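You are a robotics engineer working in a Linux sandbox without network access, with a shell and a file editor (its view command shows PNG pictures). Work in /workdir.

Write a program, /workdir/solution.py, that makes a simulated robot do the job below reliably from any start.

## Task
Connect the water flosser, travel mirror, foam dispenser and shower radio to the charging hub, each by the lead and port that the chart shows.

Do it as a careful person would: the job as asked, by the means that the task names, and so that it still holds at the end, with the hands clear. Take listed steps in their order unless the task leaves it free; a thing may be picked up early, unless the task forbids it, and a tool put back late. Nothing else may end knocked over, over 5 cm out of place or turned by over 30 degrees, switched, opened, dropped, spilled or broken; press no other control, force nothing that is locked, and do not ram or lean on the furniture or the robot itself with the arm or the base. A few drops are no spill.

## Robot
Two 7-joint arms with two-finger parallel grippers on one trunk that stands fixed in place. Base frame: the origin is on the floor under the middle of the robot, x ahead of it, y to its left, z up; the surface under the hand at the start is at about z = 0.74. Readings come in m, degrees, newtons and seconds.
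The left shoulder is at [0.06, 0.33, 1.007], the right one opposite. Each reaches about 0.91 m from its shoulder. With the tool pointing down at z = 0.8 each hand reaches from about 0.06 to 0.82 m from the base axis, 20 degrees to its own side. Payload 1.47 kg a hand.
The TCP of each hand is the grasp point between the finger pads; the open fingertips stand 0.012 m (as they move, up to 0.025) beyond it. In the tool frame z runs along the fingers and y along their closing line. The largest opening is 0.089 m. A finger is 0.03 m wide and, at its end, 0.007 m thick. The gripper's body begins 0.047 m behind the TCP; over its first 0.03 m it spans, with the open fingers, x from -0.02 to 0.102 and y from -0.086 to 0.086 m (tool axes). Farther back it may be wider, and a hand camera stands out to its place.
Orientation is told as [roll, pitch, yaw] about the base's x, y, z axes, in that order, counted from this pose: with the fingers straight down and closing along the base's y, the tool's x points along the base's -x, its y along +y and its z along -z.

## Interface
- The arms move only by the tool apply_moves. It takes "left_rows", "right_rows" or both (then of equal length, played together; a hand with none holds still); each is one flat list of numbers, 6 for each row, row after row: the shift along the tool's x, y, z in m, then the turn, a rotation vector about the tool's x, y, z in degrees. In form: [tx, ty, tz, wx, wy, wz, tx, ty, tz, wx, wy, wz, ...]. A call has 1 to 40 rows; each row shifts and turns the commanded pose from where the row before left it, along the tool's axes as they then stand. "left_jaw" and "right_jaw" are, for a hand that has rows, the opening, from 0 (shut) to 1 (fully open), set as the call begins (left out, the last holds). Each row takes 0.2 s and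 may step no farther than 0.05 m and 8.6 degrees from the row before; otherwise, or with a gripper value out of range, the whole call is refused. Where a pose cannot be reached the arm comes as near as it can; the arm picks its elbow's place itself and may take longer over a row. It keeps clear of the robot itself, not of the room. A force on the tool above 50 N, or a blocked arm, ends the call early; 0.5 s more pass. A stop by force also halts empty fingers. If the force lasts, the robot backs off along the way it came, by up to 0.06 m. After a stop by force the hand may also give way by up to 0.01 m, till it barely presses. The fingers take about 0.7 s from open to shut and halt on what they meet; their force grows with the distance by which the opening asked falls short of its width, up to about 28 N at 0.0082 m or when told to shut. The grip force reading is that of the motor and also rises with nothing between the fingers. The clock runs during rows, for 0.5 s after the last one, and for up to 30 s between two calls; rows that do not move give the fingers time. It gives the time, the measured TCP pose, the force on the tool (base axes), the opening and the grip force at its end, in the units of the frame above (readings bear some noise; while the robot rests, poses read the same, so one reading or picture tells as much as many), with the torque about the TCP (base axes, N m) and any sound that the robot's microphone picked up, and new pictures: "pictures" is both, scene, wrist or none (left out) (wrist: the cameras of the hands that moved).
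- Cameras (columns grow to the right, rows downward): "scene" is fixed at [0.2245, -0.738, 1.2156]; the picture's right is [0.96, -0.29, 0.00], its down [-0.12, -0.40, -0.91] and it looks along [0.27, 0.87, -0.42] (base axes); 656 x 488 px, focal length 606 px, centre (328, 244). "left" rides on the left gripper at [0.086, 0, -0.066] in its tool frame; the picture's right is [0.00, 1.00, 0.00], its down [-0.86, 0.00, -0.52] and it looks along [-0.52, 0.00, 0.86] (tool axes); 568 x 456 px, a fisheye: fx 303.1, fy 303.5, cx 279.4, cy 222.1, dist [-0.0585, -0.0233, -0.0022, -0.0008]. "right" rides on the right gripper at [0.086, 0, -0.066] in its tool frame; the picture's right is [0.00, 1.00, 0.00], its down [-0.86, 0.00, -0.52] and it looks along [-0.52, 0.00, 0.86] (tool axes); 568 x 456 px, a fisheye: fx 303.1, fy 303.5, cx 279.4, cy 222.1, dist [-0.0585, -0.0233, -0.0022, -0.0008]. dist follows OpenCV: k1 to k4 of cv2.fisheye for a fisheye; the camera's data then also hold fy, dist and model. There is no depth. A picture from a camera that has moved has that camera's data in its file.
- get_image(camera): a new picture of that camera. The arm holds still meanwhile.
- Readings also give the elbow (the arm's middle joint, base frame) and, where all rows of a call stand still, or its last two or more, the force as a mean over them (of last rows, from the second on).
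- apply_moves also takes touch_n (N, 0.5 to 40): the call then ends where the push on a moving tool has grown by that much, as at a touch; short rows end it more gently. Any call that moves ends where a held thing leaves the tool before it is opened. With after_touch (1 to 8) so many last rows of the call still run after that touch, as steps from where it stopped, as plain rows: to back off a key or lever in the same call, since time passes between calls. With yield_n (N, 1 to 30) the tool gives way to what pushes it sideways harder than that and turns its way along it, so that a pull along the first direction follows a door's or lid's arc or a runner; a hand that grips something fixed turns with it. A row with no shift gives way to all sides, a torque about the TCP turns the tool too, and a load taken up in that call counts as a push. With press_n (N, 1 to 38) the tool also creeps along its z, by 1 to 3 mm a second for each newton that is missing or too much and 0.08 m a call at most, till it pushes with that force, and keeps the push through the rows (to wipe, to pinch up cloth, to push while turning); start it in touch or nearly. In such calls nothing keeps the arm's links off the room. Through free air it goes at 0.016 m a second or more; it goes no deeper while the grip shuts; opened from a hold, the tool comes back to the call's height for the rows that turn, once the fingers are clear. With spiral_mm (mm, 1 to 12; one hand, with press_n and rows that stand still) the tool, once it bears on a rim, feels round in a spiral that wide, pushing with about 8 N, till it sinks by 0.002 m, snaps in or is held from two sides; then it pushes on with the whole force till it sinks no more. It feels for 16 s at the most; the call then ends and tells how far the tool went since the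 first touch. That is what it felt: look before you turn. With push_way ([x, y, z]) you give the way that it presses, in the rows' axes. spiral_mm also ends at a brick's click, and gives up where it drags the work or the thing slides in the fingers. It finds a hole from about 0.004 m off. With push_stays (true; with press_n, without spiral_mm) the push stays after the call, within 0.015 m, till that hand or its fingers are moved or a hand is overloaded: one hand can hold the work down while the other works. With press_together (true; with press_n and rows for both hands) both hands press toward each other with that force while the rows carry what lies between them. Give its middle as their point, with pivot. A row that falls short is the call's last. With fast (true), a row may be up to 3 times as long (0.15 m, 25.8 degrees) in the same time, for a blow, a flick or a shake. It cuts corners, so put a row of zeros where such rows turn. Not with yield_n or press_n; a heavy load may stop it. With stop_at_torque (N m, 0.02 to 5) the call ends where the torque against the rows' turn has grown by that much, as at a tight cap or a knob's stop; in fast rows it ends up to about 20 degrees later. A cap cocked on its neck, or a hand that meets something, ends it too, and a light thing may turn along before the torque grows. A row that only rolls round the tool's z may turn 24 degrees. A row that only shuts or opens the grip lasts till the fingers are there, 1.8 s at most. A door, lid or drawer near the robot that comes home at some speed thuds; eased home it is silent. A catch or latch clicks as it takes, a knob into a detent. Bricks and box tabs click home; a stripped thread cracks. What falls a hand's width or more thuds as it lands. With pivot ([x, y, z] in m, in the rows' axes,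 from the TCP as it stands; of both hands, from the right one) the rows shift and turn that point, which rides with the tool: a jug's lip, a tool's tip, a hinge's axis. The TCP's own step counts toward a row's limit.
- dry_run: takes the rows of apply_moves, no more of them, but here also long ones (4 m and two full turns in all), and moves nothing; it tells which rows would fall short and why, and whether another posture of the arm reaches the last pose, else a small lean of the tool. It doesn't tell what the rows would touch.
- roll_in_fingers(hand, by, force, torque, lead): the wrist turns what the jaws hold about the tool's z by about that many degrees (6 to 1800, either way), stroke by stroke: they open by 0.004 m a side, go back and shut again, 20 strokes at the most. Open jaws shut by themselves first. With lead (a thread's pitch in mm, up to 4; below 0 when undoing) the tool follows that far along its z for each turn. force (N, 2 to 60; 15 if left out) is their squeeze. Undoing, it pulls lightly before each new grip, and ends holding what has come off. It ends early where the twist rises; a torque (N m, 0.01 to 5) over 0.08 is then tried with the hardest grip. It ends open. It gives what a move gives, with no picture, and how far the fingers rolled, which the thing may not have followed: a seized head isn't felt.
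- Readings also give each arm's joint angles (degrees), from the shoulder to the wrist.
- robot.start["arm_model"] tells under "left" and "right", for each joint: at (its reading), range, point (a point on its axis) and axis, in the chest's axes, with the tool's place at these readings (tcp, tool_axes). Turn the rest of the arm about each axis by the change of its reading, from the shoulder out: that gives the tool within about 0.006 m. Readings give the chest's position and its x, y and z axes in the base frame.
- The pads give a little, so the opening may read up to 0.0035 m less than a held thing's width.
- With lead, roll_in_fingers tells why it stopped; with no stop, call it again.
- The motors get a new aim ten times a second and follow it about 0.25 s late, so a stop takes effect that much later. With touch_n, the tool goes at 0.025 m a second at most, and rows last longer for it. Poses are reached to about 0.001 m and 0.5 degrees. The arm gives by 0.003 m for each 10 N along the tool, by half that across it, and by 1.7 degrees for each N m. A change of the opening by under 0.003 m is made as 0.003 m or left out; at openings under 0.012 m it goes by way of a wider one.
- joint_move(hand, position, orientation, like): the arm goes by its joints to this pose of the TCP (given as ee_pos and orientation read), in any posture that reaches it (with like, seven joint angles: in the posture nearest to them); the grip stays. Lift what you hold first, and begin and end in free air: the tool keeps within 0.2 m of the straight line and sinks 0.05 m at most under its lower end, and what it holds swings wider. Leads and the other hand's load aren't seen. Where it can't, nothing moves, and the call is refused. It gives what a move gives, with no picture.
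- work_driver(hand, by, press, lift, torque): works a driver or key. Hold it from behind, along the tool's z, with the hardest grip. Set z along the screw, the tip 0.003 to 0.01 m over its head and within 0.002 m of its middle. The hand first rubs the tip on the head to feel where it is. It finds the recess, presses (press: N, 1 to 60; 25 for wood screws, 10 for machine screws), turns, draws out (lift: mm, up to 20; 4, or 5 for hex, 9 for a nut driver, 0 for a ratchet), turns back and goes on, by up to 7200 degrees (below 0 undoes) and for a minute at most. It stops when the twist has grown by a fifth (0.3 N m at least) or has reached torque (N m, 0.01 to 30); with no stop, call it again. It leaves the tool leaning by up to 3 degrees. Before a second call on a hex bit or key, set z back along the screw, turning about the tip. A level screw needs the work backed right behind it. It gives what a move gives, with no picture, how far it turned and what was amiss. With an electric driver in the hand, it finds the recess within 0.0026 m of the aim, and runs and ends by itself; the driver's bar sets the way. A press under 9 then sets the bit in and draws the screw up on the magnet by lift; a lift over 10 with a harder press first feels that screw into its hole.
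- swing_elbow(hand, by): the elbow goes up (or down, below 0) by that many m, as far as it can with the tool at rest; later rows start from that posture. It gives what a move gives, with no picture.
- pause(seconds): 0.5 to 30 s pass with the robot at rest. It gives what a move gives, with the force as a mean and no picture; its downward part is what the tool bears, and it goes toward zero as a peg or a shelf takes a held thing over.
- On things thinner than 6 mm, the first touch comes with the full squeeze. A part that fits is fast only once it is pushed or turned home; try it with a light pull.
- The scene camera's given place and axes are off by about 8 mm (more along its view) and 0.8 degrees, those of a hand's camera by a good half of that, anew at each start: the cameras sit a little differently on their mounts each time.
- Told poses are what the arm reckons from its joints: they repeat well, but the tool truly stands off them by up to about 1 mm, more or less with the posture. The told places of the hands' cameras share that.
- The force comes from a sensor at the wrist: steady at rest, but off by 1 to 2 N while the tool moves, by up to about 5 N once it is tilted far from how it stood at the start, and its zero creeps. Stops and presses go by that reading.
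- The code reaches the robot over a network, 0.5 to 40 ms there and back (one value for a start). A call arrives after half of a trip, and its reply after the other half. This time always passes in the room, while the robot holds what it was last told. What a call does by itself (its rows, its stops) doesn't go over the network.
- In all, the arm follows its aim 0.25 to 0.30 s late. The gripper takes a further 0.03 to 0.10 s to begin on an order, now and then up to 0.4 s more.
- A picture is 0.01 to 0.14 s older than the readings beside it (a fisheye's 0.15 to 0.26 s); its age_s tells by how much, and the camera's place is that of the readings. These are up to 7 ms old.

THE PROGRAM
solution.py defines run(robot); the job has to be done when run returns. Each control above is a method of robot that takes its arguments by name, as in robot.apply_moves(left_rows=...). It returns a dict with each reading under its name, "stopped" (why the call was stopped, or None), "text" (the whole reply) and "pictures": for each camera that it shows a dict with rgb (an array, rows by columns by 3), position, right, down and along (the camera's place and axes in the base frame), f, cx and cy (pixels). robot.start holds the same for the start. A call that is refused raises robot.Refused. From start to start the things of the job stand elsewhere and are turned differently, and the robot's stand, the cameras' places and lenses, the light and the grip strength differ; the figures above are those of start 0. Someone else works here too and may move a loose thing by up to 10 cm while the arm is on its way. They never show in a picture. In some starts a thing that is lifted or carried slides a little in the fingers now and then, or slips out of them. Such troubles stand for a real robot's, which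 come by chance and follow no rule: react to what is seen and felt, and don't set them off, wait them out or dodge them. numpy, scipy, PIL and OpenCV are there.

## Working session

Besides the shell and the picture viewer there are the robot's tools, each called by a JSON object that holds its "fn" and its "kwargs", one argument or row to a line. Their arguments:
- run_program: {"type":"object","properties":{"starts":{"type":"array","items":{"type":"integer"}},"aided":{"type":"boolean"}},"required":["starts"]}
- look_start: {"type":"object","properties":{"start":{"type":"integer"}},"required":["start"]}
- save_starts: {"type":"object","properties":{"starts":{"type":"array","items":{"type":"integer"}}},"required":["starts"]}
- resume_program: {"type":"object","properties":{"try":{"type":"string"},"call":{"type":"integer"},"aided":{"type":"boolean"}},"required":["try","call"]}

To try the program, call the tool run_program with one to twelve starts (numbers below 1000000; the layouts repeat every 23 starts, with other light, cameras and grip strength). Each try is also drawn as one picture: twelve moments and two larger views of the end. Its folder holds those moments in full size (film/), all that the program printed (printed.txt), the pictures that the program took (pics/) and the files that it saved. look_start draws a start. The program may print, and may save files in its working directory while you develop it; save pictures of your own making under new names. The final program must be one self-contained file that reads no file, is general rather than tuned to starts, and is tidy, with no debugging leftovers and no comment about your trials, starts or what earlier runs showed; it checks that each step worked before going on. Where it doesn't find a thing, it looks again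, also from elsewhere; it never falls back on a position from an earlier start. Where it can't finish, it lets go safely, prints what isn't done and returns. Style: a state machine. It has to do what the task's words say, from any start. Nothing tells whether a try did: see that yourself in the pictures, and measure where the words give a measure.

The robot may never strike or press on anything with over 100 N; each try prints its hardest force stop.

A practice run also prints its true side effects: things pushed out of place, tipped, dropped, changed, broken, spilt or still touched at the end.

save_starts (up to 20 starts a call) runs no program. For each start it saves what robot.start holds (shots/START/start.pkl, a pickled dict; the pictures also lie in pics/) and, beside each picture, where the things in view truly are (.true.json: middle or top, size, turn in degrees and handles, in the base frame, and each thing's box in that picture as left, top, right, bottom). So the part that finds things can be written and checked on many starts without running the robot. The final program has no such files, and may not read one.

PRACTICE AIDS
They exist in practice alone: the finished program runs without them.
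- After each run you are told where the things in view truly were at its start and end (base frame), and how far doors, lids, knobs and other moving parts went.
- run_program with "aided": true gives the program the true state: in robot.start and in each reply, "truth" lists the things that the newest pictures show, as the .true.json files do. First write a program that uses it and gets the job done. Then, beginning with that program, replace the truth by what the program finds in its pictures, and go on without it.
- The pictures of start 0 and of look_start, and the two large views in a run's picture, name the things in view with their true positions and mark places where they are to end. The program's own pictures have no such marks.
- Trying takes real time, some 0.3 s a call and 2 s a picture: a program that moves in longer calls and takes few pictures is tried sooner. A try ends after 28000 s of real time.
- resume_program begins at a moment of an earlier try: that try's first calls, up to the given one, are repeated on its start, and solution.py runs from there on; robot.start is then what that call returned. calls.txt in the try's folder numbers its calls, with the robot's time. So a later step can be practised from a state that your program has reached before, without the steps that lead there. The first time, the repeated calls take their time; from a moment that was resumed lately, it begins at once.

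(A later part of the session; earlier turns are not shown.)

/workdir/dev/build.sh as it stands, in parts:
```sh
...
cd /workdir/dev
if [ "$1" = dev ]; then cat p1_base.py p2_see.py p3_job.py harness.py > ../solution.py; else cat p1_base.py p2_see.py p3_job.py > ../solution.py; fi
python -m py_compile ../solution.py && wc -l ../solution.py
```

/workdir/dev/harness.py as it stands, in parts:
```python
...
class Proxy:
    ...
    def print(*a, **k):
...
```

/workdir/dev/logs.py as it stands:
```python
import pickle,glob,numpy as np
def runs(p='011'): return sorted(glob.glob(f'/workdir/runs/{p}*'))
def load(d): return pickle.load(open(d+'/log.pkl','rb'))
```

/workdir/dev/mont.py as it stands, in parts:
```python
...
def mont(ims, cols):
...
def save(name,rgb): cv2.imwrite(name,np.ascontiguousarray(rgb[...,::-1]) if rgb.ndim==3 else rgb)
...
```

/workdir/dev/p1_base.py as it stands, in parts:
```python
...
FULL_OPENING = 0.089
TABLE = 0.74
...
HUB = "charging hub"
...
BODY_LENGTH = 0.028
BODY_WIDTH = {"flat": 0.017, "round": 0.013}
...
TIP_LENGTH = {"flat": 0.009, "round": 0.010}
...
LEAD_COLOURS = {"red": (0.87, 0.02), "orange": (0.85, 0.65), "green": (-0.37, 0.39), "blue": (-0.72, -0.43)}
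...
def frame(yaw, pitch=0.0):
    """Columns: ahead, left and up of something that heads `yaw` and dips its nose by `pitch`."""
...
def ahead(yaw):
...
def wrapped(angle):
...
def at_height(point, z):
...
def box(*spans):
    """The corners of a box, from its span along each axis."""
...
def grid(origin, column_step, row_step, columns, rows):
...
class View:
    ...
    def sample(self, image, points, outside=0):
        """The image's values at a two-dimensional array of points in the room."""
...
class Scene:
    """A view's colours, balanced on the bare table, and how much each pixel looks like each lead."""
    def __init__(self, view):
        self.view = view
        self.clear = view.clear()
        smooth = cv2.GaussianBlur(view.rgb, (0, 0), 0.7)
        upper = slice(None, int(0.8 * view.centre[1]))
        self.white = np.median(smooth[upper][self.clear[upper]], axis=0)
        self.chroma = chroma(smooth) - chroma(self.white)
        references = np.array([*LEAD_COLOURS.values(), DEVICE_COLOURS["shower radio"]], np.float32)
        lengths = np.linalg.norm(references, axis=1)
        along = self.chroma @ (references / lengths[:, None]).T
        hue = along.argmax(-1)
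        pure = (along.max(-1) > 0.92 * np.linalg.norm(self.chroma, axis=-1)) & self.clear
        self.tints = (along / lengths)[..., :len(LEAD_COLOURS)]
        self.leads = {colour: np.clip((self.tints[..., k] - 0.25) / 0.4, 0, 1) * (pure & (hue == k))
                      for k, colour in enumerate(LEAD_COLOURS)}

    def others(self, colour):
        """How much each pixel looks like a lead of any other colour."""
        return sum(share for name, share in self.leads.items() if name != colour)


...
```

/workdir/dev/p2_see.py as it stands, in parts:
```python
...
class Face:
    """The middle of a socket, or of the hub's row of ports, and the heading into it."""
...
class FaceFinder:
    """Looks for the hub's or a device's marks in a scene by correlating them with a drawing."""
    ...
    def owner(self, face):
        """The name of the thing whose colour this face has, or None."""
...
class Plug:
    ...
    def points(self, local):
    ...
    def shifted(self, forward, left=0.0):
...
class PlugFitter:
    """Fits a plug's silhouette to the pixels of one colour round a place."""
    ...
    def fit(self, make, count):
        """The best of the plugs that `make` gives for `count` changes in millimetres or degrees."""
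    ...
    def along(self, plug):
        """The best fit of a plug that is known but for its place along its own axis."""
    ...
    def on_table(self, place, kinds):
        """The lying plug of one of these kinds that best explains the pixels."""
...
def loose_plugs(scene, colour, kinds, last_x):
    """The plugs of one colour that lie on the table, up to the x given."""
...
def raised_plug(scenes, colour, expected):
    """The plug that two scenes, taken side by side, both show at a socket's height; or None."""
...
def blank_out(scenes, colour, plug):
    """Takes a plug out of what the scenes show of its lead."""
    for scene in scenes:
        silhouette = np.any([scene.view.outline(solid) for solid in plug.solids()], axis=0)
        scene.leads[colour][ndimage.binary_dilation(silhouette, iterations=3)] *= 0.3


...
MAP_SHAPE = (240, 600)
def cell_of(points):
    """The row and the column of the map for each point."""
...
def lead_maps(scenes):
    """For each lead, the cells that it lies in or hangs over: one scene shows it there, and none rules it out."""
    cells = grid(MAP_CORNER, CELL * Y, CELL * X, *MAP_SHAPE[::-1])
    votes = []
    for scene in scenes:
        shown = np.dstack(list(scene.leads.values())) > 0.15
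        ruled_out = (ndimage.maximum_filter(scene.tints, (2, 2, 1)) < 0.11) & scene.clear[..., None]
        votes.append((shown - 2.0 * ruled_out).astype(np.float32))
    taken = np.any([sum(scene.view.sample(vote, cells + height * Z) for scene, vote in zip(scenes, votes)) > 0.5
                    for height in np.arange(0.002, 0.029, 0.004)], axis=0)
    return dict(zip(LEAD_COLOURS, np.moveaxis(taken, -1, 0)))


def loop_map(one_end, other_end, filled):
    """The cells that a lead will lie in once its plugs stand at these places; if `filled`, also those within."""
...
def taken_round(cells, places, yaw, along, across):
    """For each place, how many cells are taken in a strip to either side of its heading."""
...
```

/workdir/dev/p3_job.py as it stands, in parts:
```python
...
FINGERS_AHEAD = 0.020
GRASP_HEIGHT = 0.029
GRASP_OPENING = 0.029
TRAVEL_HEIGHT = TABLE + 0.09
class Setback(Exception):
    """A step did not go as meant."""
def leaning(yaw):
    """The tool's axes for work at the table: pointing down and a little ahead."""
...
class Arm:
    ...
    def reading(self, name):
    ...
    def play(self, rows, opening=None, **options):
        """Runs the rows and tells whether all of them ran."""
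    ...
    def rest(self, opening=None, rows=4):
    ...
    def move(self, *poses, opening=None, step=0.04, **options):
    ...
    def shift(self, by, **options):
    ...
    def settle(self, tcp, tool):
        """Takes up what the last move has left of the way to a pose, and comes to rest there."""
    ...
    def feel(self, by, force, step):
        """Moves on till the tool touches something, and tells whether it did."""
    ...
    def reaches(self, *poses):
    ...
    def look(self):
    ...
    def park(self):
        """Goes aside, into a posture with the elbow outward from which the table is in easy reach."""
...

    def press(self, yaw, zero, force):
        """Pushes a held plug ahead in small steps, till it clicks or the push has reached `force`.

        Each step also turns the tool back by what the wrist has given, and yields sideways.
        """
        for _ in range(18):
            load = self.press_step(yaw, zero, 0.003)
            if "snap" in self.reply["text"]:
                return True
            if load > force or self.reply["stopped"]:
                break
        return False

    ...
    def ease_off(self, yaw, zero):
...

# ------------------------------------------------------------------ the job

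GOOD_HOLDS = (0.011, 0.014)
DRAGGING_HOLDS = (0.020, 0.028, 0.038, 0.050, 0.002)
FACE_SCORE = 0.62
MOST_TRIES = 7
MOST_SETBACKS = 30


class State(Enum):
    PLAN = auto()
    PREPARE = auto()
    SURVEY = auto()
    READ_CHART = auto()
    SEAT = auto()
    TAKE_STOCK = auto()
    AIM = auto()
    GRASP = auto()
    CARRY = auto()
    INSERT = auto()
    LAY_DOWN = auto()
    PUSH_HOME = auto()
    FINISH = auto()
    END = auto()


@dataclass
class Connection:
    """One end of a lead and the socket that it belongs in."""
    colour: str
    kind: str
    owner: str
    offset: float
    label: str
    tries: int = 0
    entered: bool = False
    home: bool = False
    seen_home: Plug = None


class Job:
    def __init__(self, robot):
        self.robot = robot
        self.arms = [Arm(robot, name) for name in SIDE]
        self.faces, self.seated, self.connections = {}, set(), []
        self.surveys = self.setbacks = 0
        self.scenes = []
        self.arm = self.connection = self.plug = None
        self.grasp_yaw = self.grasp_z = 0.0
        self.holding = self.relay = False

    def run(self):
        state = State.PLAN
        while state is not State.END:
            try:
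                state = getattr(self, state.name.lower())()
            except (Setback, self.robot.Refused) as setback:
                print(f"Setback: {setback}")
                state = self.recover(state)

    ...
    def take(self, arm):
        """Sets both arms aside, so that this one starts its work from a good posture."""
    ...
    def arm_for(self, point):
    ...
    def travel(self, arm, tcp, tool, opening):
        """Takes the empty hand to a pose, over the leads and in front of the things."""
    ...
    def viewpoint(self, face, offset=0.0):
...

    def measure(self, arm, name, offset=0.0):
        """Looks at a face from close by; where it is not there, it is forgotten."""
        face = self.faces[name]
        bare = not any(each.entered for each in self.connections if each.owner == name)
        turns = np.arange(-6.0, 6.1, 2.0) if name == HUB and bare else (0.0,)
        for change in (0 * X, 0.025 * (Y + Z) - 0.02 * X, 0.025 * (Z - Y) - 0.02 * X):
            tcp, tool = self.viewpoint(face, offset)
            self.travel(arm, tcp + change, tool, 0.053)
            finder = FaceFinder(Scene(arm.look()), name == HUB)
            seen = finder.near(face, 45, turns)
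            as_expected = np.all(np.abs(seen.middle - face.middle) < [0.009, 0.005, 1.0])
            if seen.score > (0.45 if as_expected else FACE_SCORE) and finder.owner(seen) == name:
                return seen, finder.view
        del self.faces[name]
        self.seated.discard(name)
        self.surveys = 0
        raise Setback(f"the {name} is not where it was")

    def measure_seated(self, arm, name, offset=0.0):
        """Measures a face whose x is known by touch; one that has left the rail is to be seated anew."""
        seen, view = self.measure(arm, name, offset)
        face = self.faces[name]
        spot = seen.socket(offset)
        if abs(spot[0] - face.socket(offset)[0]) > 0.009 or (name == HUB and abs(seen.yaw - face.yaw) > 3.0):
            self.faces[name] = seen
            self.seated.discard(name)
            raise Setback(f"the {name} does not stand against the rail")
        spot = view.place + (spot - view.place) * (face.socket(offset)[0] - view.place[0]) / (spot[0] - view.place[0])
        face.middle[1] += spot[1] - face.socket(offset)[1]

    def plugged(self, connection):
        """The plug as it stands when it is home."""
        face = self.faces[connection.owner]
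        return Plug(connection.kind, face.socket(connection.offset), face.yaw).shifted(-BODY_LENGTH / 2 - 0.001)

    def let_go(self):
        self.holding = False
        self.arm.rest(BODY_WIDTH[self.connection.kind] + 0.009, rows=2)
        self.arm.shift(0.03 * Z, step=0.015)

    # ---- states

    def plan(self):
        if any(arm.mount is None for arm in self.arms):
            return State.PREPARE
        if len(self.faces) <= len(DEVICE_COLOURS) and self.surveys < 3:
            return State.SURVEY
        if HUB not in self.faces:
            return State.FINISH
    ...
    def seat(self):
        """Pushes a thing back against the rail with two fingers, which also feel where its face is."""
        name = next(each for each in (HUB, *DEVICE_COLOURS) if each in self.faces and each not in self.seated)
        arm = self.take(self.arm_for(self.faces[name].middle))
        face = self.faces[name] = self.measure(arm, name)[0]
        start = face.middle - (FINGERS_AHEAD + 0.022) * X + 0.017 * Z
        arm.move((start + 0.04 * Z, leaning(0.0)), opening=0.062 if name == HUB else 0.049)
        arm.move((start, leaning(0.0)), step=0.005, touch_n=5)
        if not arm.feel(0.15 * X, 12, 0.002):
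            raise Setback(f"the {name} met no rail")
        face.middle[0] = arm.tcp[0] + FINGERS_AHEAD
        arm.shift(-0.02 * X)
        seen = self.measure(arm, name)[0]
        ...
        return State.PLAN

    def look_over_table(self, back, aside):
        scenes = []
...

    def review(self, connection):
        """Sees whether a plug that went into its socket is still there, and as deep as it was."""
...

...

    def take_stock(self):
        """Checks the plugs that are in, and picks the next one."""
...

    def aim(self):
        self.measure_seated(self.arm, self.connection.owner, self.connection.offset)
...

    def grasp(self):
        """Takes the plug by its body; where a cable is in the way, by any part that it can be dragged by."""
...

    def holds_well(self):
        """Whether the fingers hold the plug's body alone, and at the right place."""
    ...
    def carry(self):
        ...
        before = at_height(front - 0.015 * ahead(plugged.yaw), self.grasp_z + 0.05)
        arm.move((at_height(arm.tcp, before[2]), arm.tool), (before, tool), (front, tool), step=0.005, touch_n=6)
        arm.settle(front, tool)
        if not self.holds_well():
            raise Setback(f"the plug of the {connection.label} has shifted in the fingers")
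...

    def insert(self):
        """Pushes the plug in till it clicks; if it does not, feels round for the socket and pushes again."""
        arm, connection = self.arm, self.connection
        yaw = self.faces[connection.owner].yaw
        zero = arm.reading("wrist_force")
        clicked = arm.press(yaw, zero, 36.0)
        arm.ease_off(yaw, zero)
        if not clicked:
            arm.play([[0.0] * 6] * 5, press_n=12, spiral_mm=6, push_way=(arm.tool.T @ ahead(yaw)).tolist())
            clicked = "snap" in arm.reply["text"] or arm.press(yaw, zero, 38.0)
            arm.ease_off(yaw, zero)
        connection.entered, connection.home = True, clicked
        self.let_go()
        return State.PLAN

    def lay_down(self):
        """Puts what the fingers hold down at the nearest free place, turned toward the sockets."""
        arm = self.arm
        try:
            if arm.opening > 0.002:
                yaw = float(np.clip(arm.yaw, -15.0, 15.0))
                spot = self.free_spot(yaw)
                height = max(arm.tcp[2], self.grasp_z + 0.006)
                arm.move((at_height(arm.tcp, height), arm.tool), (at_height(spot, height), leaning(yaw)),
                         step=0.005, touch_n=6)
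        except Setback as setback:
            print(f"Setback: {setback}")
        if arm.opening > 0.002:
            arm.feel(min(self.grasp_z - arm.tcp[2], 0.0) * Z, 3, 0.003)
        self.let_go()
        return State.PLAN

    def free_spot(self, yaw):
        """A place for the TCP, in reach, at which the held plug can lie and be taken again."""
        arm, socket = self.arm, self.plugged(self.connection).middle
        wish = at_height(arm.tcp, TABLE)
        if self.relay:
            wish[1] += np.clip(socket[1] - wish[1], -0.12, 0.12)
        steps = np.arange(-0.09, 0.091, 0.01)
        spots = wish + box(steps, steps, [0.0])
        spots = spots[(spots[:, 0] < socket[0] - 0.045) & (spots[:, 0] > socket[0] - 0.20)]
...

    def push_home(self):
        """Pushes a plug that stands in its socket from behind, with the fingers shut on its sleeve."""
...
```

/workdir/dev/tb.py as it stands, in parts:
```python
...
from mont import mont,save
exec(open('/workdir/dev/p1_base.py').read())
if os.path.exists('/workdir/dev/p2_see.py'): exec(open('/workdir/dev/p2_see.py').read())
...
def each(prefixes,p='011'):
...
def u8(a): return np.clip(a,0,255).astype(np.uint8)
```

View /workdir/dev/a.png

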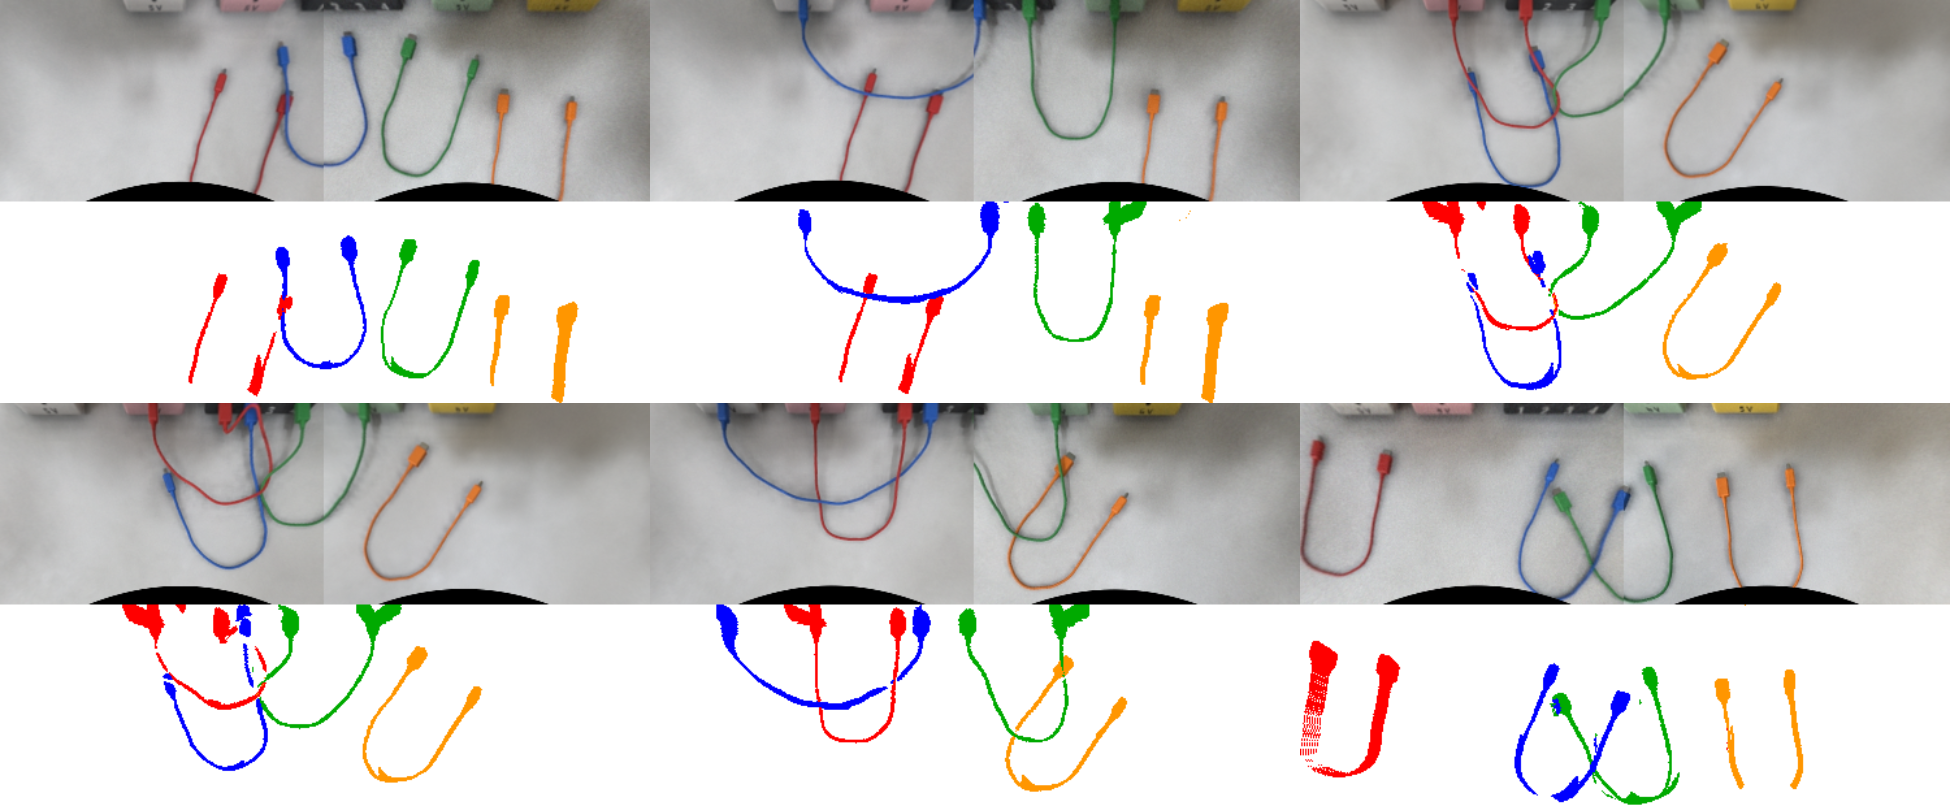

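```bash
cd /workdir/dev; python - <<'EOF'
s=open('p1_base.py').read()
old=s[s.index("        hue = along.argmax(-1)"):s.index("    def others(self")]
new='''        hue, purity = along.argmax(-1), along / (np.linalg.norm(self.chroma, axis=-1, keepdims=True) + 1e-6)
        pure = (purity.max(-1) > 0.92) & self.clear
        self.tints = (along / lengths * (purity > 0.6))[..., :len(LEAD_COLOURS)]
        self.leads = {colour: np.clip((self.tints[..., k] - 0.25) / 0.4, 0, 1) * (pure & (hue == k))
                      for k, colour in enumerate(LEAD_COLOURS)}

'''
s=s.replace(old,new); open('p1_base.py','w').write(s)

s=open('p3_job.py').read()
def rep(a,b,new):
    global s
    i=s.index(a); j=s.index(b,i); s=s[:i]+new+s[j:]

rep("    def press(self, yaw, zero, force):","# ------------------------------------------------------------------ the job",
'''    def press(self, yaw, force):
        """Pushes a held plug ahead till it clicks or the push has reached `force`, eases off, and tells if it clicked.

        Each of the small steps also turns the tool back by what the wrist has given, and yields sideways.
        """
        zero, tcp, tool = self.reading("wrist_force"), self.tcp, self.tool
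        load, ordered, clicked = np.zeros(3), np.zeros(6), False
        for _ in range(18):
            step = frame(yaw) @ [0.003, *np.clip(0.00018 * load[1:], -0.0008, 0.0008)]
            rows = self.rows([(self.tcp + step, leaning(yaw))], 0.02, 7.0)
            went = self.play(rows + [[0.0] * 6] * 3)
            ordered += np.sum(rows, axis=0)
            load, clicked = frame(yaw).T @ (self.reading("wrist_force") - zero), "snap" in self.reply["text"]
            if not went:
                return clicked
            if clicked or -load[0] > force:
                break
        done = np.r_[tool.T @ (self.tcp - tcp), Rotation.from_matrix(tool.T @ self.tool).as_rotvec(degrees=True)]
        self.play([(done - ordered) / 4] * 4 + [[0.0] * 6] * 3)
        return clicked


''')

rep("GOOD_HOLDS = (0.011","class State",
'''GOOD_HOLDS = (0.011, 0.014)
DRAGGING_HOLDS = (0.020, 0.028, 0.038, 0.050, 0.002, 0.062)
FINGER_SPAN = (-0.012, 0.022)
FEW_CELLS = 3
SNAG = 3.0
FACE_SCORE = 0.62
MOST_TRIES = 8
MOST_MOVES = 2
MOST_SETBACKS = 30


''')
s=s.replace("    TAKE_STOCK = auto()\n","    TAKE_STOCK = auto()\n    RECHECK = auto()\n")
rep("    tries: int = 0","class Job",
'''    tries: int = 0
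    moves: int = 0
    entered: bool = False
    home: bool = False
    checked: bool = False
    first_seen: np.ndarray = None
    loose: Plug = None


''')
s=s.replace("@dataclass\nclass Connection","@dataclass(eq=False)\nclass Connection")
rep("        self.scenes = []\n","    def run(self):",
'''        self.rail_yaw = None
        self.scenes, self.maps = [], {}
        self.arm = self.connection = self.wish = None
        self.grasp_yaw = self.grasp_z = self.hold = 0.0
        self.holding = self.may_lift = self.bound_for_socket = False

''')

rep("    def measure(self, arm, name","    def measure_seated",
'''    def measure(self, arm, name, offset=0.0):
        """Looks at a face from close by; where it is not there, it is forgotten."""
        face = self.faces[name]
        plugs = [each for each in self.connections if each.owner == name and each.entered]
        turns = np.arange(-6.0, 6.1, 2.0) if name == HUB and not plugs else (0.0,)
        for change in (0 * X, 0.025 * (Y + Z) - 0.02 * X, 0.025 * (Z - Y) - 0.02 * X):
            tcp, tool = self.viewpoint(face, offset)
            self.travel(arm, tcp + change, tool, 0.053)
            finder = FaceFinder(Scene(arm.look()), name == HUB)
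            seen = finder.near(face, 45, turns)
            as_expected = np.all(np.abs(seen.middle - face.middle) < [0.009, 0.005, 1.0])
            if seen.score > (0.45 if as_expected else FACE_SCORE) and finder.owner(seen) == name:
                return seen, finder.view
        for connection in plugs:
            seen = self.face_behind(arm, connection)
            if seen:
                return seen, finder.view
        del self.faces[name]
        self.seated.discard(name)
        self.surveys = 0
        raise Setback(f"the {name} is not where it was")

    def face_behind(self, arm, connection):
        """The face that a plug would be home in, if it stands at a socket's height; else None."""
        expected, scenes = self.plugged(connection), []
        for side in (arm.side, -arm.side):
            self.travel(arm, expected.middle - 0.04 * X + 0.045 * side * Y + 0.11 * Z, leaning(0.0), FULL_OPENING)
            scenes.append(Scene(arm.look()))
        plug = raised_plug(scenes, connection.colour, expected)
        return plug and Face(plug.shifted(BODY_LENGTH / 2 + 0.001, -connection.offset).middle, plug.yaw)

''')
rep("    def let_go(self):","    # ---- states",
'''    def ends(self, colour):
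        """The two connections of a lead, the hub's first."""
        return [each for each in self.connections if each.colour == colour]

    def let_go(self):
        self.holding = False
        for connection in self.connections:
            connection.checked = False
        self.arm.rest(BODY_WIDTH[self.connection.kind] + 0.009, rows=2)
        self.arm.shift(0.03 * Z, step=0.015)

''')

rep("        start = face.middle - (FINGERS_AHEAD + 0.022)","    def look_over_table",
'''        start = face.middle - (FINGERS_AHEAD + 0.022) * X + (0.022 if name == HUB else 0.017) * Z
        arm.move((start + 0.04 * Z, leaning(0.0)), opening=0.062 if name == HUB else 0.049)
        arm.move((start, leaning(0.0)), step=0.005, touch_n=5)
        if not arm.feel(0.15 * X, 12, 0.002):
            raise Setback(f"the {name} met no rail")
        face.middle[0] = arm.tcp[0] + FINGERS_AHEAD
        face.yaw = face.yaw if self.rail_yaw is None else self.rail_yaw
        arm.shift(-0.02 * X)
        seen = self.measure(arm, name)[0]
        if abs(seen.middle[0] - face.middle[0]) > 0.009:
            raise Setback(f"the {name} is not where the fingers felt it")
        if self.rail_yaw is None:
            self.rail_yaw = face.yaw = seen.yaw
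        face.middle[1] = seen.middle[1]
        self.seated.add(name)
        return State.PLAN

''')

rep("    def review(self, connection):","    def aim(self):",
'''    def nearest_scene(self, point):
        return min(self.scenes, key=lambda scene: np.linalg.norm(scene.view.place - point))

    def looks_unchanged(self, connection):
        """Whether the pictures show a plug in its socket, as they did when it had just gone in."""
        expected = self.plugged(connection)
        fitter = PlugFitter(self.nearest_scene(expected.middle), connection.colour, expected.middle)
        plug = fitter.fit(lambda change: expected.shifted(*0.001 * change), 2)
        offset = (plug.middle - expected.middle)[:2]
        if connection.first_seen is None:
            connection.first_seen = offset
        unmoved = np.all(np.abs(offset - connection.first_seen) < [0.003, 0.005])
        return plug.score > 0.45 and np.linalg.norm(offset) < 0.009 and unmoved

    def find_loose(self, scenes):
        """Notes where the scenes show the plugs that are not in a socket."""
        for connection in self.connections:
            if connection.entered and connection.owner in self.faces:
                blank_out(scenes, connection.colour, self.plugged(connection))
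        for colour in LEAD_COLOURS:
            waiting = [each for each in self.ends(colour) if not each.entered]
            kinds, last_x = [each.kind for each in waiting], self.faces[HUB].middle[0] - 0.01
            seen = sorted(((np.linalg.norm(plug.middle - scene.view.place) - 0.5 * plug.score, plug)
                           for scene in scenes if kinds for plug in loose_plugs(scene, colour, kinds, last_x)),
                          key=lambda each: each[0])
            for connection in self.ends(colour):
                connection.loose = next((plug for _, plug in seen if plug.kind == connection.kind), None)

    def foreign(self, colour):
        """The cells that the leads of other colours take."""
        return np.any([cells for name, cells in self.maps.items() if name != colour], axis=0)

    def covered(self, connection):
        """Whether a cable lies on a loose plug, which would take it along when lifted."""
        plug, half = connection.loose, BODY_WIDTH[connection.kind] / 2
        span = (-BODY_LENGTH / 2, BODY_LENGTH / 2 + TIP_LENGTH[plug.kind] + 0.004)
        return taken_round(self.foreign(connection.colour), plug.middle, plug.yaw, span, (0.0, half + 0.002)) > FEW_CELLS

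    def future(self, colour, other):
        """The cells in which a plug of the lead `other` would be trapped once the lead `colour` is connected."""
        if any(each.owner not in self.faces for each in self.ends(colour) + self.ends(other)):
            return np.zeros(MAP_SHAPE, bool)
        ends, other_ends = ([self.plugged(each).middle for each in self.ends(name)] for name in (colour, other))
        apart = (ends[1] - ends[0]) @ (other_ends[1] - other_ends[0]) < 0
        return loop_map(*ends, filled=apart)

    def out_of_line(self, connection, places):
        """By how much a plug at these places would lie too far toward its lead's other end, or too far from it."""
        other = next(each for each in self.ends(connection.colour) if each is not connection)
        if other.owner not in self.faces:
            return np.zeros(np.shape(places)[:-1])
        socket = self.plugged(other).middle
        way = np.sign(self.plugged(connection).middle[1] - socket[1])
        now = socket if other.loose is None else other.loose.middle
        limit = way * now[1] if connection.owner == HUB else max(way * now[1], way * socket[1])
        return np.maximum(limit + 0.05 - way * places[..., 1], 0) + np.maximum(np.linalg.norm(places - now, axis=-1) - 0.3, 0)

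    def in_the_way_of(self, connection):
        """The loose plugs that this connection's lead would come to lie on."""
        found = []
        for other in self.connections:
            if other is connection or other.loose is None or other.owner not in self.faces or other.moves >= MOST_MOVES:
                continue
            if other.colour == connection.colour:
                port, socket = (self.plugged(each).middle[1] for each in (connection, other))
                trapped = connection.owner == HUB and (other.loose.middle[1] - port) * np.sign(socket - port) < 0.042
            else:
                trapped = taken_round(self.future(connection.colour, other.colour), other.loose.middle, other.loose.yaw,
                                      (-0.026, 0.030), (0.0, 0.024)) > FEW_CELLS
            if trapped:
                found.append(other)
        return found

    def rank(self, connection):
        """Sorts plugs: those that lie clear first, and of these the ones whose lead will trap the fewest others."""
        plug, ends = connection.loose, self.ends(connection.colour)
        crowded = taken_round(self.foreign(connection.colour), plug.middle, plug.yaw, (-0.024, 0.028), (0.0, 0.02))
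        early = connection is not ends[0] and not ends[0].entered
        span = np.ptp([self.plugged(each).middle[1] for each in ends if each.owner in self.faces])
        return (connection.tries // 4, early, crowded > 4 * FEW_CELLS, not any(each.entered for each in ends),
                len(self.in_the_way_of(connection)), span)

    def take_stock(self):
        """Checks the plugs that are in, and picks the next one to plug in or to move out of the way."""
        self.scenes = self.look_over_table(0.12, 0.22)
        possible = [each for each in self.connections if each.owner in self.faces]
        for self.connection in (each for each in possible if each.entered):
            if not self.connection.checked and not (self.connection.home and self.looks_unchanged(self.connection)):
                return State.RECHECK
            if not self.connection.home and self.connection.tries < MOST_TRIES:
                self.connection.tries += 1
                return State.PUSH_HOME
        waiting = [each for each in possible if not each.entered and each.tries < MOST_TRIES]
        if not waiting:
            return State.FINISH
        self.find_loose(self.scenes)
        for back, aside in ((0.22, 0.20), (0.12, 0.40), (0.22, 0.38)):
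            if not any(each.loose for each in waiting):
                self.scenes += self.look_over_table(back, aside)
                self.find_loose(self.scenes[-2:])
        if not any(each.loose for each in waiting):
            for connection in waiting:
                connection.tries += 4
            raise Setback("no plug that is still needed is in sight")
        self.maps = lead_maps(self.scenes[-2:])
        self.connection = min((each for each in waiting if each.loose), key=self.rank)
        in_the_way = self.in_the_way_of(self.connection)
        if in_the_way:
            self.connection = min(in_the_way, key=lambda each: each.moves)
            self.connection.moves += 1
        else:
            self.connection.tries += 1
        self.choose_arm(to_socket=not in_the_way)
        return State.AIM if self.bound_for_socket else State.GRASP

    def recheck(self):
        """Looks closely at a plug that may have come out of its socket, or moved along with it."""
        connection, known = self.connection, self.faces[self.connection.owner]
        connection.checked, connection.first_seen = True, None
        seen = self.face_behind(self.take(self.arm_for(known.socket(connection.offset))), connection)
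        if seen is None:
            connection.entered = connection.home = False
            return State.PLAN
        short, aside, _ = frame(known.yaw).T @ (known.socket(connection.offset) - seen.socket(connection.offset))
        if short > 0.012 or abs(aside) > 0.005 or abs(seen.yaw - known.yaw) > 10:
            self.faces[connection.owner] = seen
            self.seated.discard(connection.owner)
        connection.home = connection.home and short < 0.003 and connection.owner in self.seated
        return State.PLAN

    def yaws_for(self, plug):
        """Headings for the hand: the plug's own, then straighter ones; none swings the gripper into a thing."""
        room = self.faces[HUB].middle[0] + 0.015 - plug.shifted(-GOOD_HOLDS[0]).middle[0]
        own = wrapped(plug.yaw) if abs(wrapped(plug.yaw)) < 120 else wrapped(plug.yaw + 180)
        yaws = [*np.arange(own, 0.0, -8.0 * np.sign(own) or 1.0), 0.0]
        return [yaw for yaw in yaws if 0.086 * abs(ahead(yaw)[1]) + 0.012 < room or yaw == 0]

    def choose_arm(self, to_socket):
        """Picks the arm that can take the plug most squarely and, if any can, also bring it to its socket."""
        face, plug = self.faces[self.connection.owner], self.connection.loose
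        grasp = at_height(plug.shifted(-GOOD_HOLDS[0]).middle, TABLE + GRASP_HEIGHT)
        socket = face.socket(self.connection.offset) + 0.024 * Z
        self.wish = plug.middle
        for self.bound_for_socket in (to_socket, False):
            options = []
            for arm, yaw in product(self.arms, self.yaws_for(plug)):
                poses = [(grasp + 0.06 * Z, leaning(yaw)), (grasp, leaning(yaw)), (grasp + 0.05 * Z, leaning(yaw))]
                if self.bound_for_socket:
                    poses = [self.viewpoint(face, self.connection.offset), *poses, (socket - 0.005 * X, leaning(face.yaw))]
                if all(arm is not option[1] for option in options) and arm.reaches(*poses):
                    awkward = max(abs(wrapped(yaw - plug.yaw)) - 8, 0) / 40 - arm.side * (grasp[1] + socket[1])
                    options.append((awkward, arm, yaw))
            if options:
                _, self.arm, self.grasp_yaw = min(options, key=lambda option: option[0])
                next(arm for arm in self.arms if arm is not self.arm).park()
                return
            self.wish = plug.middle + np.clip(socket[1] - plug.middle[1], -0.12, 0.12) * Y
        raise Setback(f"the plug of the {self.connection.label} is out of reach")

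''')

rep("    def grasp(self):","    def holds_well(self):",
'''    def best_hold(self, yaw, opening):
        """How far behind the plug's middle the fingers can come down clear of cables, and the place for that."""
        plug, colour = self.connection.loose, self.connection.colour
        holds = GOOD_HOLDS + DRAGGING_HOLDS
        places = [plug.middle - hold * ahead(yaw if hold in GOOD_HOLDS else plug.yaw) for hold in holds]
        met = taken_round(self.foreign(colour), places, yaw, FINGER_SPAN, (0.0, opening / 2 + 0.008))
        met += taken_round(self.maps[colour], places, yaw, FINGER_SPAN, (opening / 2 - 0.003, opening / 2 + 0.008))
        choice = int(np.argmin(np.maximum(met, 2 * FEW_CELLS)))
        return holds[choice], at_height(places[choice], TABLE + GRASP_HEIGHT)

    def grasp(self):
        """Takes the plug by its body; where a cable is in the way, by any part that it can be dragged by."""
        arm, connection, before = self.arm, self.connection, self.connection.loose
        above = at_height(before.shifted(-GOOD_HOLDS[0]).middle, TRAVEL_HEIGHT)
        self.travel(arm, above, leaning(self.grasp_yaw), GRASP_OPENING)
        scenes = [Scene(arm.look()), self.nearest_scene(before.middle)]
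        plug = PlugFitter(scenes[0], connection.colour, before.middle).on_table(before.middle, [connection.kind])
        if plug.score < 0.5 or np.linalg.norm(plug.middle - before.middle) > 0.015:
            raise Setback(f"the plug of the {connection.label} is not where it was")
        connection.loose = plug
        blank_out(scenes, connection.colour, plug)
        self.maps = lead_maps(scenes)
        skew = wrapped(self.grasp_yaw - plug.yaw)
        yaw = plug.yaw if abs(skew) < 4 else self.grasp_yaw
        opening = GRASP_OPENING + 0.025 * abs(ahead(yaw - plug.yaw)[1])
        self.hold, place = self.best_hold(yaw, opening)

        arm.move((place + 0.035 * Z, leaning(yaw)), opening=opening)
        arm.settle(place + 0.035 * Z, leaning(yaw))
        if not arm.feel(-0.029 * Z, 3, 0.004) and not arm.feel(-0.013 * Z, 3, 0.001):
            raise Setback("the fingers did not feel the table")
        arm.shift(0.0008 * Z)
        arm.rest(0.0, rows=3)
        self.grasp_z = arm.tcp[2]
        if arm.opening < 0.002:
            self.let_go()
            raise Setback(f"the fingers missed the {connection.label}")
        self.holding, self.may_lift = True, False
        clear = self.hold in GOOD_HOLDS and self.grasp_z < place[2] + 0.003 and not self.covered(connection)
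        self.may_lift = clear and abs(skew) < 90 and self.holds_well()
        return State.CARRY if self.may_lift and self.bound_for_socket else State.LAY_DOWN

''')
s=s.replace('''(before, tool), (front, tool), step=0.005, touch_n=6)
        arm.settle(front, tool)
''','''(before, tool), (front, tool), step=0.005, touch_n=SNAG)
        arm.settle(front, tool)
        self.wish = plugged.middle - 0.07 * X
''')
rep("    def insert(self):","    def push_home(self):",
'''    def insert(self):
        """Pushes the plug in till it clicks; if it does not, feels round for the socket and pushes again."""
        arm, connection = self.arm, self.connection
        yaw = self.faces[connection.owner].yaw
        clicked = arm.press(yaw, 35.0)
        if not clicked:
            arm.play([[0.0] * 6] * 5, press_n=12, spiral_mm=6, push_way=(arm.tool.T @ ahead(yaw)).tolist())
            clicked = "snap" in arm.reply["text"] or arm.press(yaw, 28.0)
        connection.entered, connection.home, connection.first_seen = True, clicked, None
        self.let_go()
        return State.PLAN

    def lay_down(self):
        """Puts the plug down at a free place, turned toward the sockets; from under a cable it is drawn out low."""
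        arm = self.arm
        try:
            if arm.opening > 0.002:
                yaw = float(np.clip(arm.yaw, -10.0, 10.0))
                spot = self.free_spot(yaw)
                height = max(arm.tcp[2], self.grasp_z + (0.05 if self.may_lift else 0.003))
                arm.move((at_height(arm.tcp, height), arm.tool), (at_height(spot, height), leaning(yaw)),
                         step=0.005, touch_n=SNAG)
        except Setback as setback:
            print(f"Setback: {setback}")
        if arm.opening > 0.002:
            arm.feel(min(self.grasp_z - arm.tcp[2], 0.0) * Z, 3, 0.004)
        self.let_go()
        return State.PLAN

    def free_spot(self, yaw):
        """A place for the TCP, in reach, at which the plug lies clear of the leads, as they are and will be."""
        arm, connection = self.arm, self.connection
        steps = np.arange(-0.12, 0.121, 0.008)
        spots = at_height(self.wish, TABLE) + box(steps, steps, [0.0])
        distance = self.faces[HUB].middle[0] - spots[:, 0]
        spots = spots[(distance > 0.065) & (distance < 0.22)]
        tcps = spots - self.hold * ahead(yaw)
        now = self.foreign(connection.colour)
        later = np.any([now] + [self.future(colour, connection.colour) for colour in LEAD_COLOURS
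                                if colour != connection.colour and not all(each.entered for each in self.ends(colour))], 0)
        costs = np.linalg.norm(spots - self.wish, axis=1) + 3 * self.out_of_line(connection, spots)
        for cells in (now, later):
            costs += 0.0015 * np.minimum(taken_round(cells, spots, yaw, (-0.034, 0.040), (0.0, 0.028)), 80)
        if not self.may_lift:
            way = arm.tcp + np.linspace(0.1, 1.0, 8)[:, None, None] * (tcps - arm.tcp)
            costs += 0.003 * taken_round(now, way, arm.yaw, FINGER_SPAN, (0.0, 0.016)).mean(0)
        for index in np.argsort(costs)[:40]:
            if arm.reaches((at_height(tcps[index], self.grasp_z), leaning(yaw))):
                return tcps[index]
        return arm.tcp

''')
s=s.replace('''        zero = arm.reading("wrist_force")
        clicked = arm.press(plugged.yaw, zero, 38.0)
        arm.ease_off(plugged.yaw, zero)
''','''        clicked = arm.press(plugged.yaw, 36.0)
''')
open('p3_job.py','w').write(s)
EOF
cat > tgrasp.py <<'EOF'
from tb import *
exec(open('p3_job.py').read())
run=sys.argv[1]; ims=[]; last={}; mx=int(sys.argv[2]) if len(sys.argv)>2 else 0
for k,t,v,T,e in each(('take_stock','grasp '),run):
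    if t.startswith('take'): last[e[1]]=v; continue
    _,c,kind=t.split(); tr=T.get(f'{c} {kind} plug'); S0=Scene(v)
    pl=at_height(v.tcp,TABLE+0.005)+0.011*(v.tool@-X)*[1,1,0]
    plug=PlugFitter(S0,c,pl).on_table(pl,[kind])
    S=[S0,Scene(min(last.values(),key=lambda w:np.linalg.norm(w.place-pl)))]
    blank_out(S,c,plug); j=Job.__new__(Job); j.maps=lead_maps(S); j.connection=Connection(c,kind,'',0,'',loose=plug)
    hold,place=j.best_hold(plug.yaw,GRASP_OPENING); cov=j.covered(j.connection)
    near=taken_round(j.foreign(c),plug.middle,plug.yaw,(-0.035,0.035),(0,0.03))
    if hold!=0.011 or cov or near>mx:
        P=grid(at_height(plug.middle,TABLE+0.006)+0.05*(X+Y),-0.0005*Y,-0.0005*X,200,260)
        im=u8(v.sample(v.rgb/S0.white*190,P)).copy(); m=np.full_like(im,255); ix=cell_of(P)
        for cc,rgb in zip(j.maps,[(255,0,0),(255,150,0),(0,170,0),(0,0,255)]): m[j.maps[cc][ix[...,0],ix[...,1]]]=rgb
        def px(p): return np.round(np.c_[(P[0,0,1]-p[:,1]),(P[0,0,0]-p[:,0])]/0.0005).astype(np.int32)
        cv2.polylines(m,[px(plug.points([[-.014,-.008,0],[-.014,.008,0],[.024,.008,0],[.024,-.008,0]]))],True,(0,0,0))
        cv2.polylines(m,[px(place+np.array([[-.012,-.0225,0],[-.012,.0225,0],[.022,.0225,0],[.022,-.0225,0]])@frame(plug.yaw).T)],True,(150,0,150))
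        cv2.putText(m,f"{k} {c} {kind} h{hold*1000:.0f} cov{int(cov)}",(2,250),0,0.42,(0,0,0),1); ims.append(np.hstack([im,m]))
print(len(ims)); save('/workdir/dev/a.png',mont(ims[:20],5))
EOF
python tgrasp.py 013
```

```text
20
```

View /workdir/dev/a.png

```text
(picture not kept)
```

```bash
cd /workdir/dev; python - <<'EOF'
s=open('p1_base.py').read()
old=s[s.index("        hue, purity = along.argmax(-1)"):s.index("    def others(self")]
new='''        hue, strength = along.argmax(-1), np.linalg.norm(self.chroma, axis=-1)
        pure = (along.max(-1) > 0.92 * strength) & self.clear
        self.leads = {colour: np.clip((along[..., k] / lengths[k] - 0.25) / 0.4, 0, 1) * (pure & (hue == k))
                      for k, colour in enumerate(LEAD_COLOURS)}
        self.possible = np.dstack([(strength > 0.08) & (hue == k) | (strength > 0.2) & ~pure | ~self.clear
                                   for k in range(len(LEAD_COLOURS))])

'''
s=s.replace(old,new); open('p1_base.py','w').write(s)
s=open('p2_see.py').read()
s=s.replace('''        ruled_out = (ndimage.maximum_filter(scene.tints, (2, 2, 1)) < 0.11) & scene.clear[..., None]
        votes.append((shown - 2.0 * ruled_out).astype(np.float32))
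''','''        ruled_out = ~ndimage.maximum_filter(scene.possible, (2, 2, 1))
        votes.append((shown - 3.0 * ruled_out).astype(np.float32))
''').replace("iterations=3)] *= 0.3","iterations=3)] = 0.0")
open('p2_see.py','w').write(s)
s=open('p3_job.py').read()
s=s.replace('''        self.travel(arm, above, leaning(self.grasp_yaw), GRASP_OPENING)
        scenes = [Scene(arm.look()), self.nearest_scene(before.middle)]
''','''        self.travel(arm, above, leaning(self.grasp_yaw), BODY_WIDTH[before.kind] + FINGER_ROOM)
        scenes = [Scene(arm.look()), *self.scenes[-2:]]
''').replace("opening = GRASP_OPENING + 0.025","opening = BODY_WIDTH[plug.kind] + FINGER_ROOM + 0.025").replace("GRASP_OPENING = 0.029","FINGER_ROOM = 0.011")
open('p3_job.py','w').write(s)
s=open('tgrasp.py').read()
s=s.replace("S=[S0,Scene(min(last.values(),key=lambda w:np.linalg.norm(w.place-pl)))]","S=[S0]+[Scene(w) for w in last.values()]").replace("GRASP_OPENING","BODY_WIDTH[kind]+FINGER_ROOM")
open('tgrasp.py','w').write(s)
EOF
python tgrasp.py 013
```

```text
18
```

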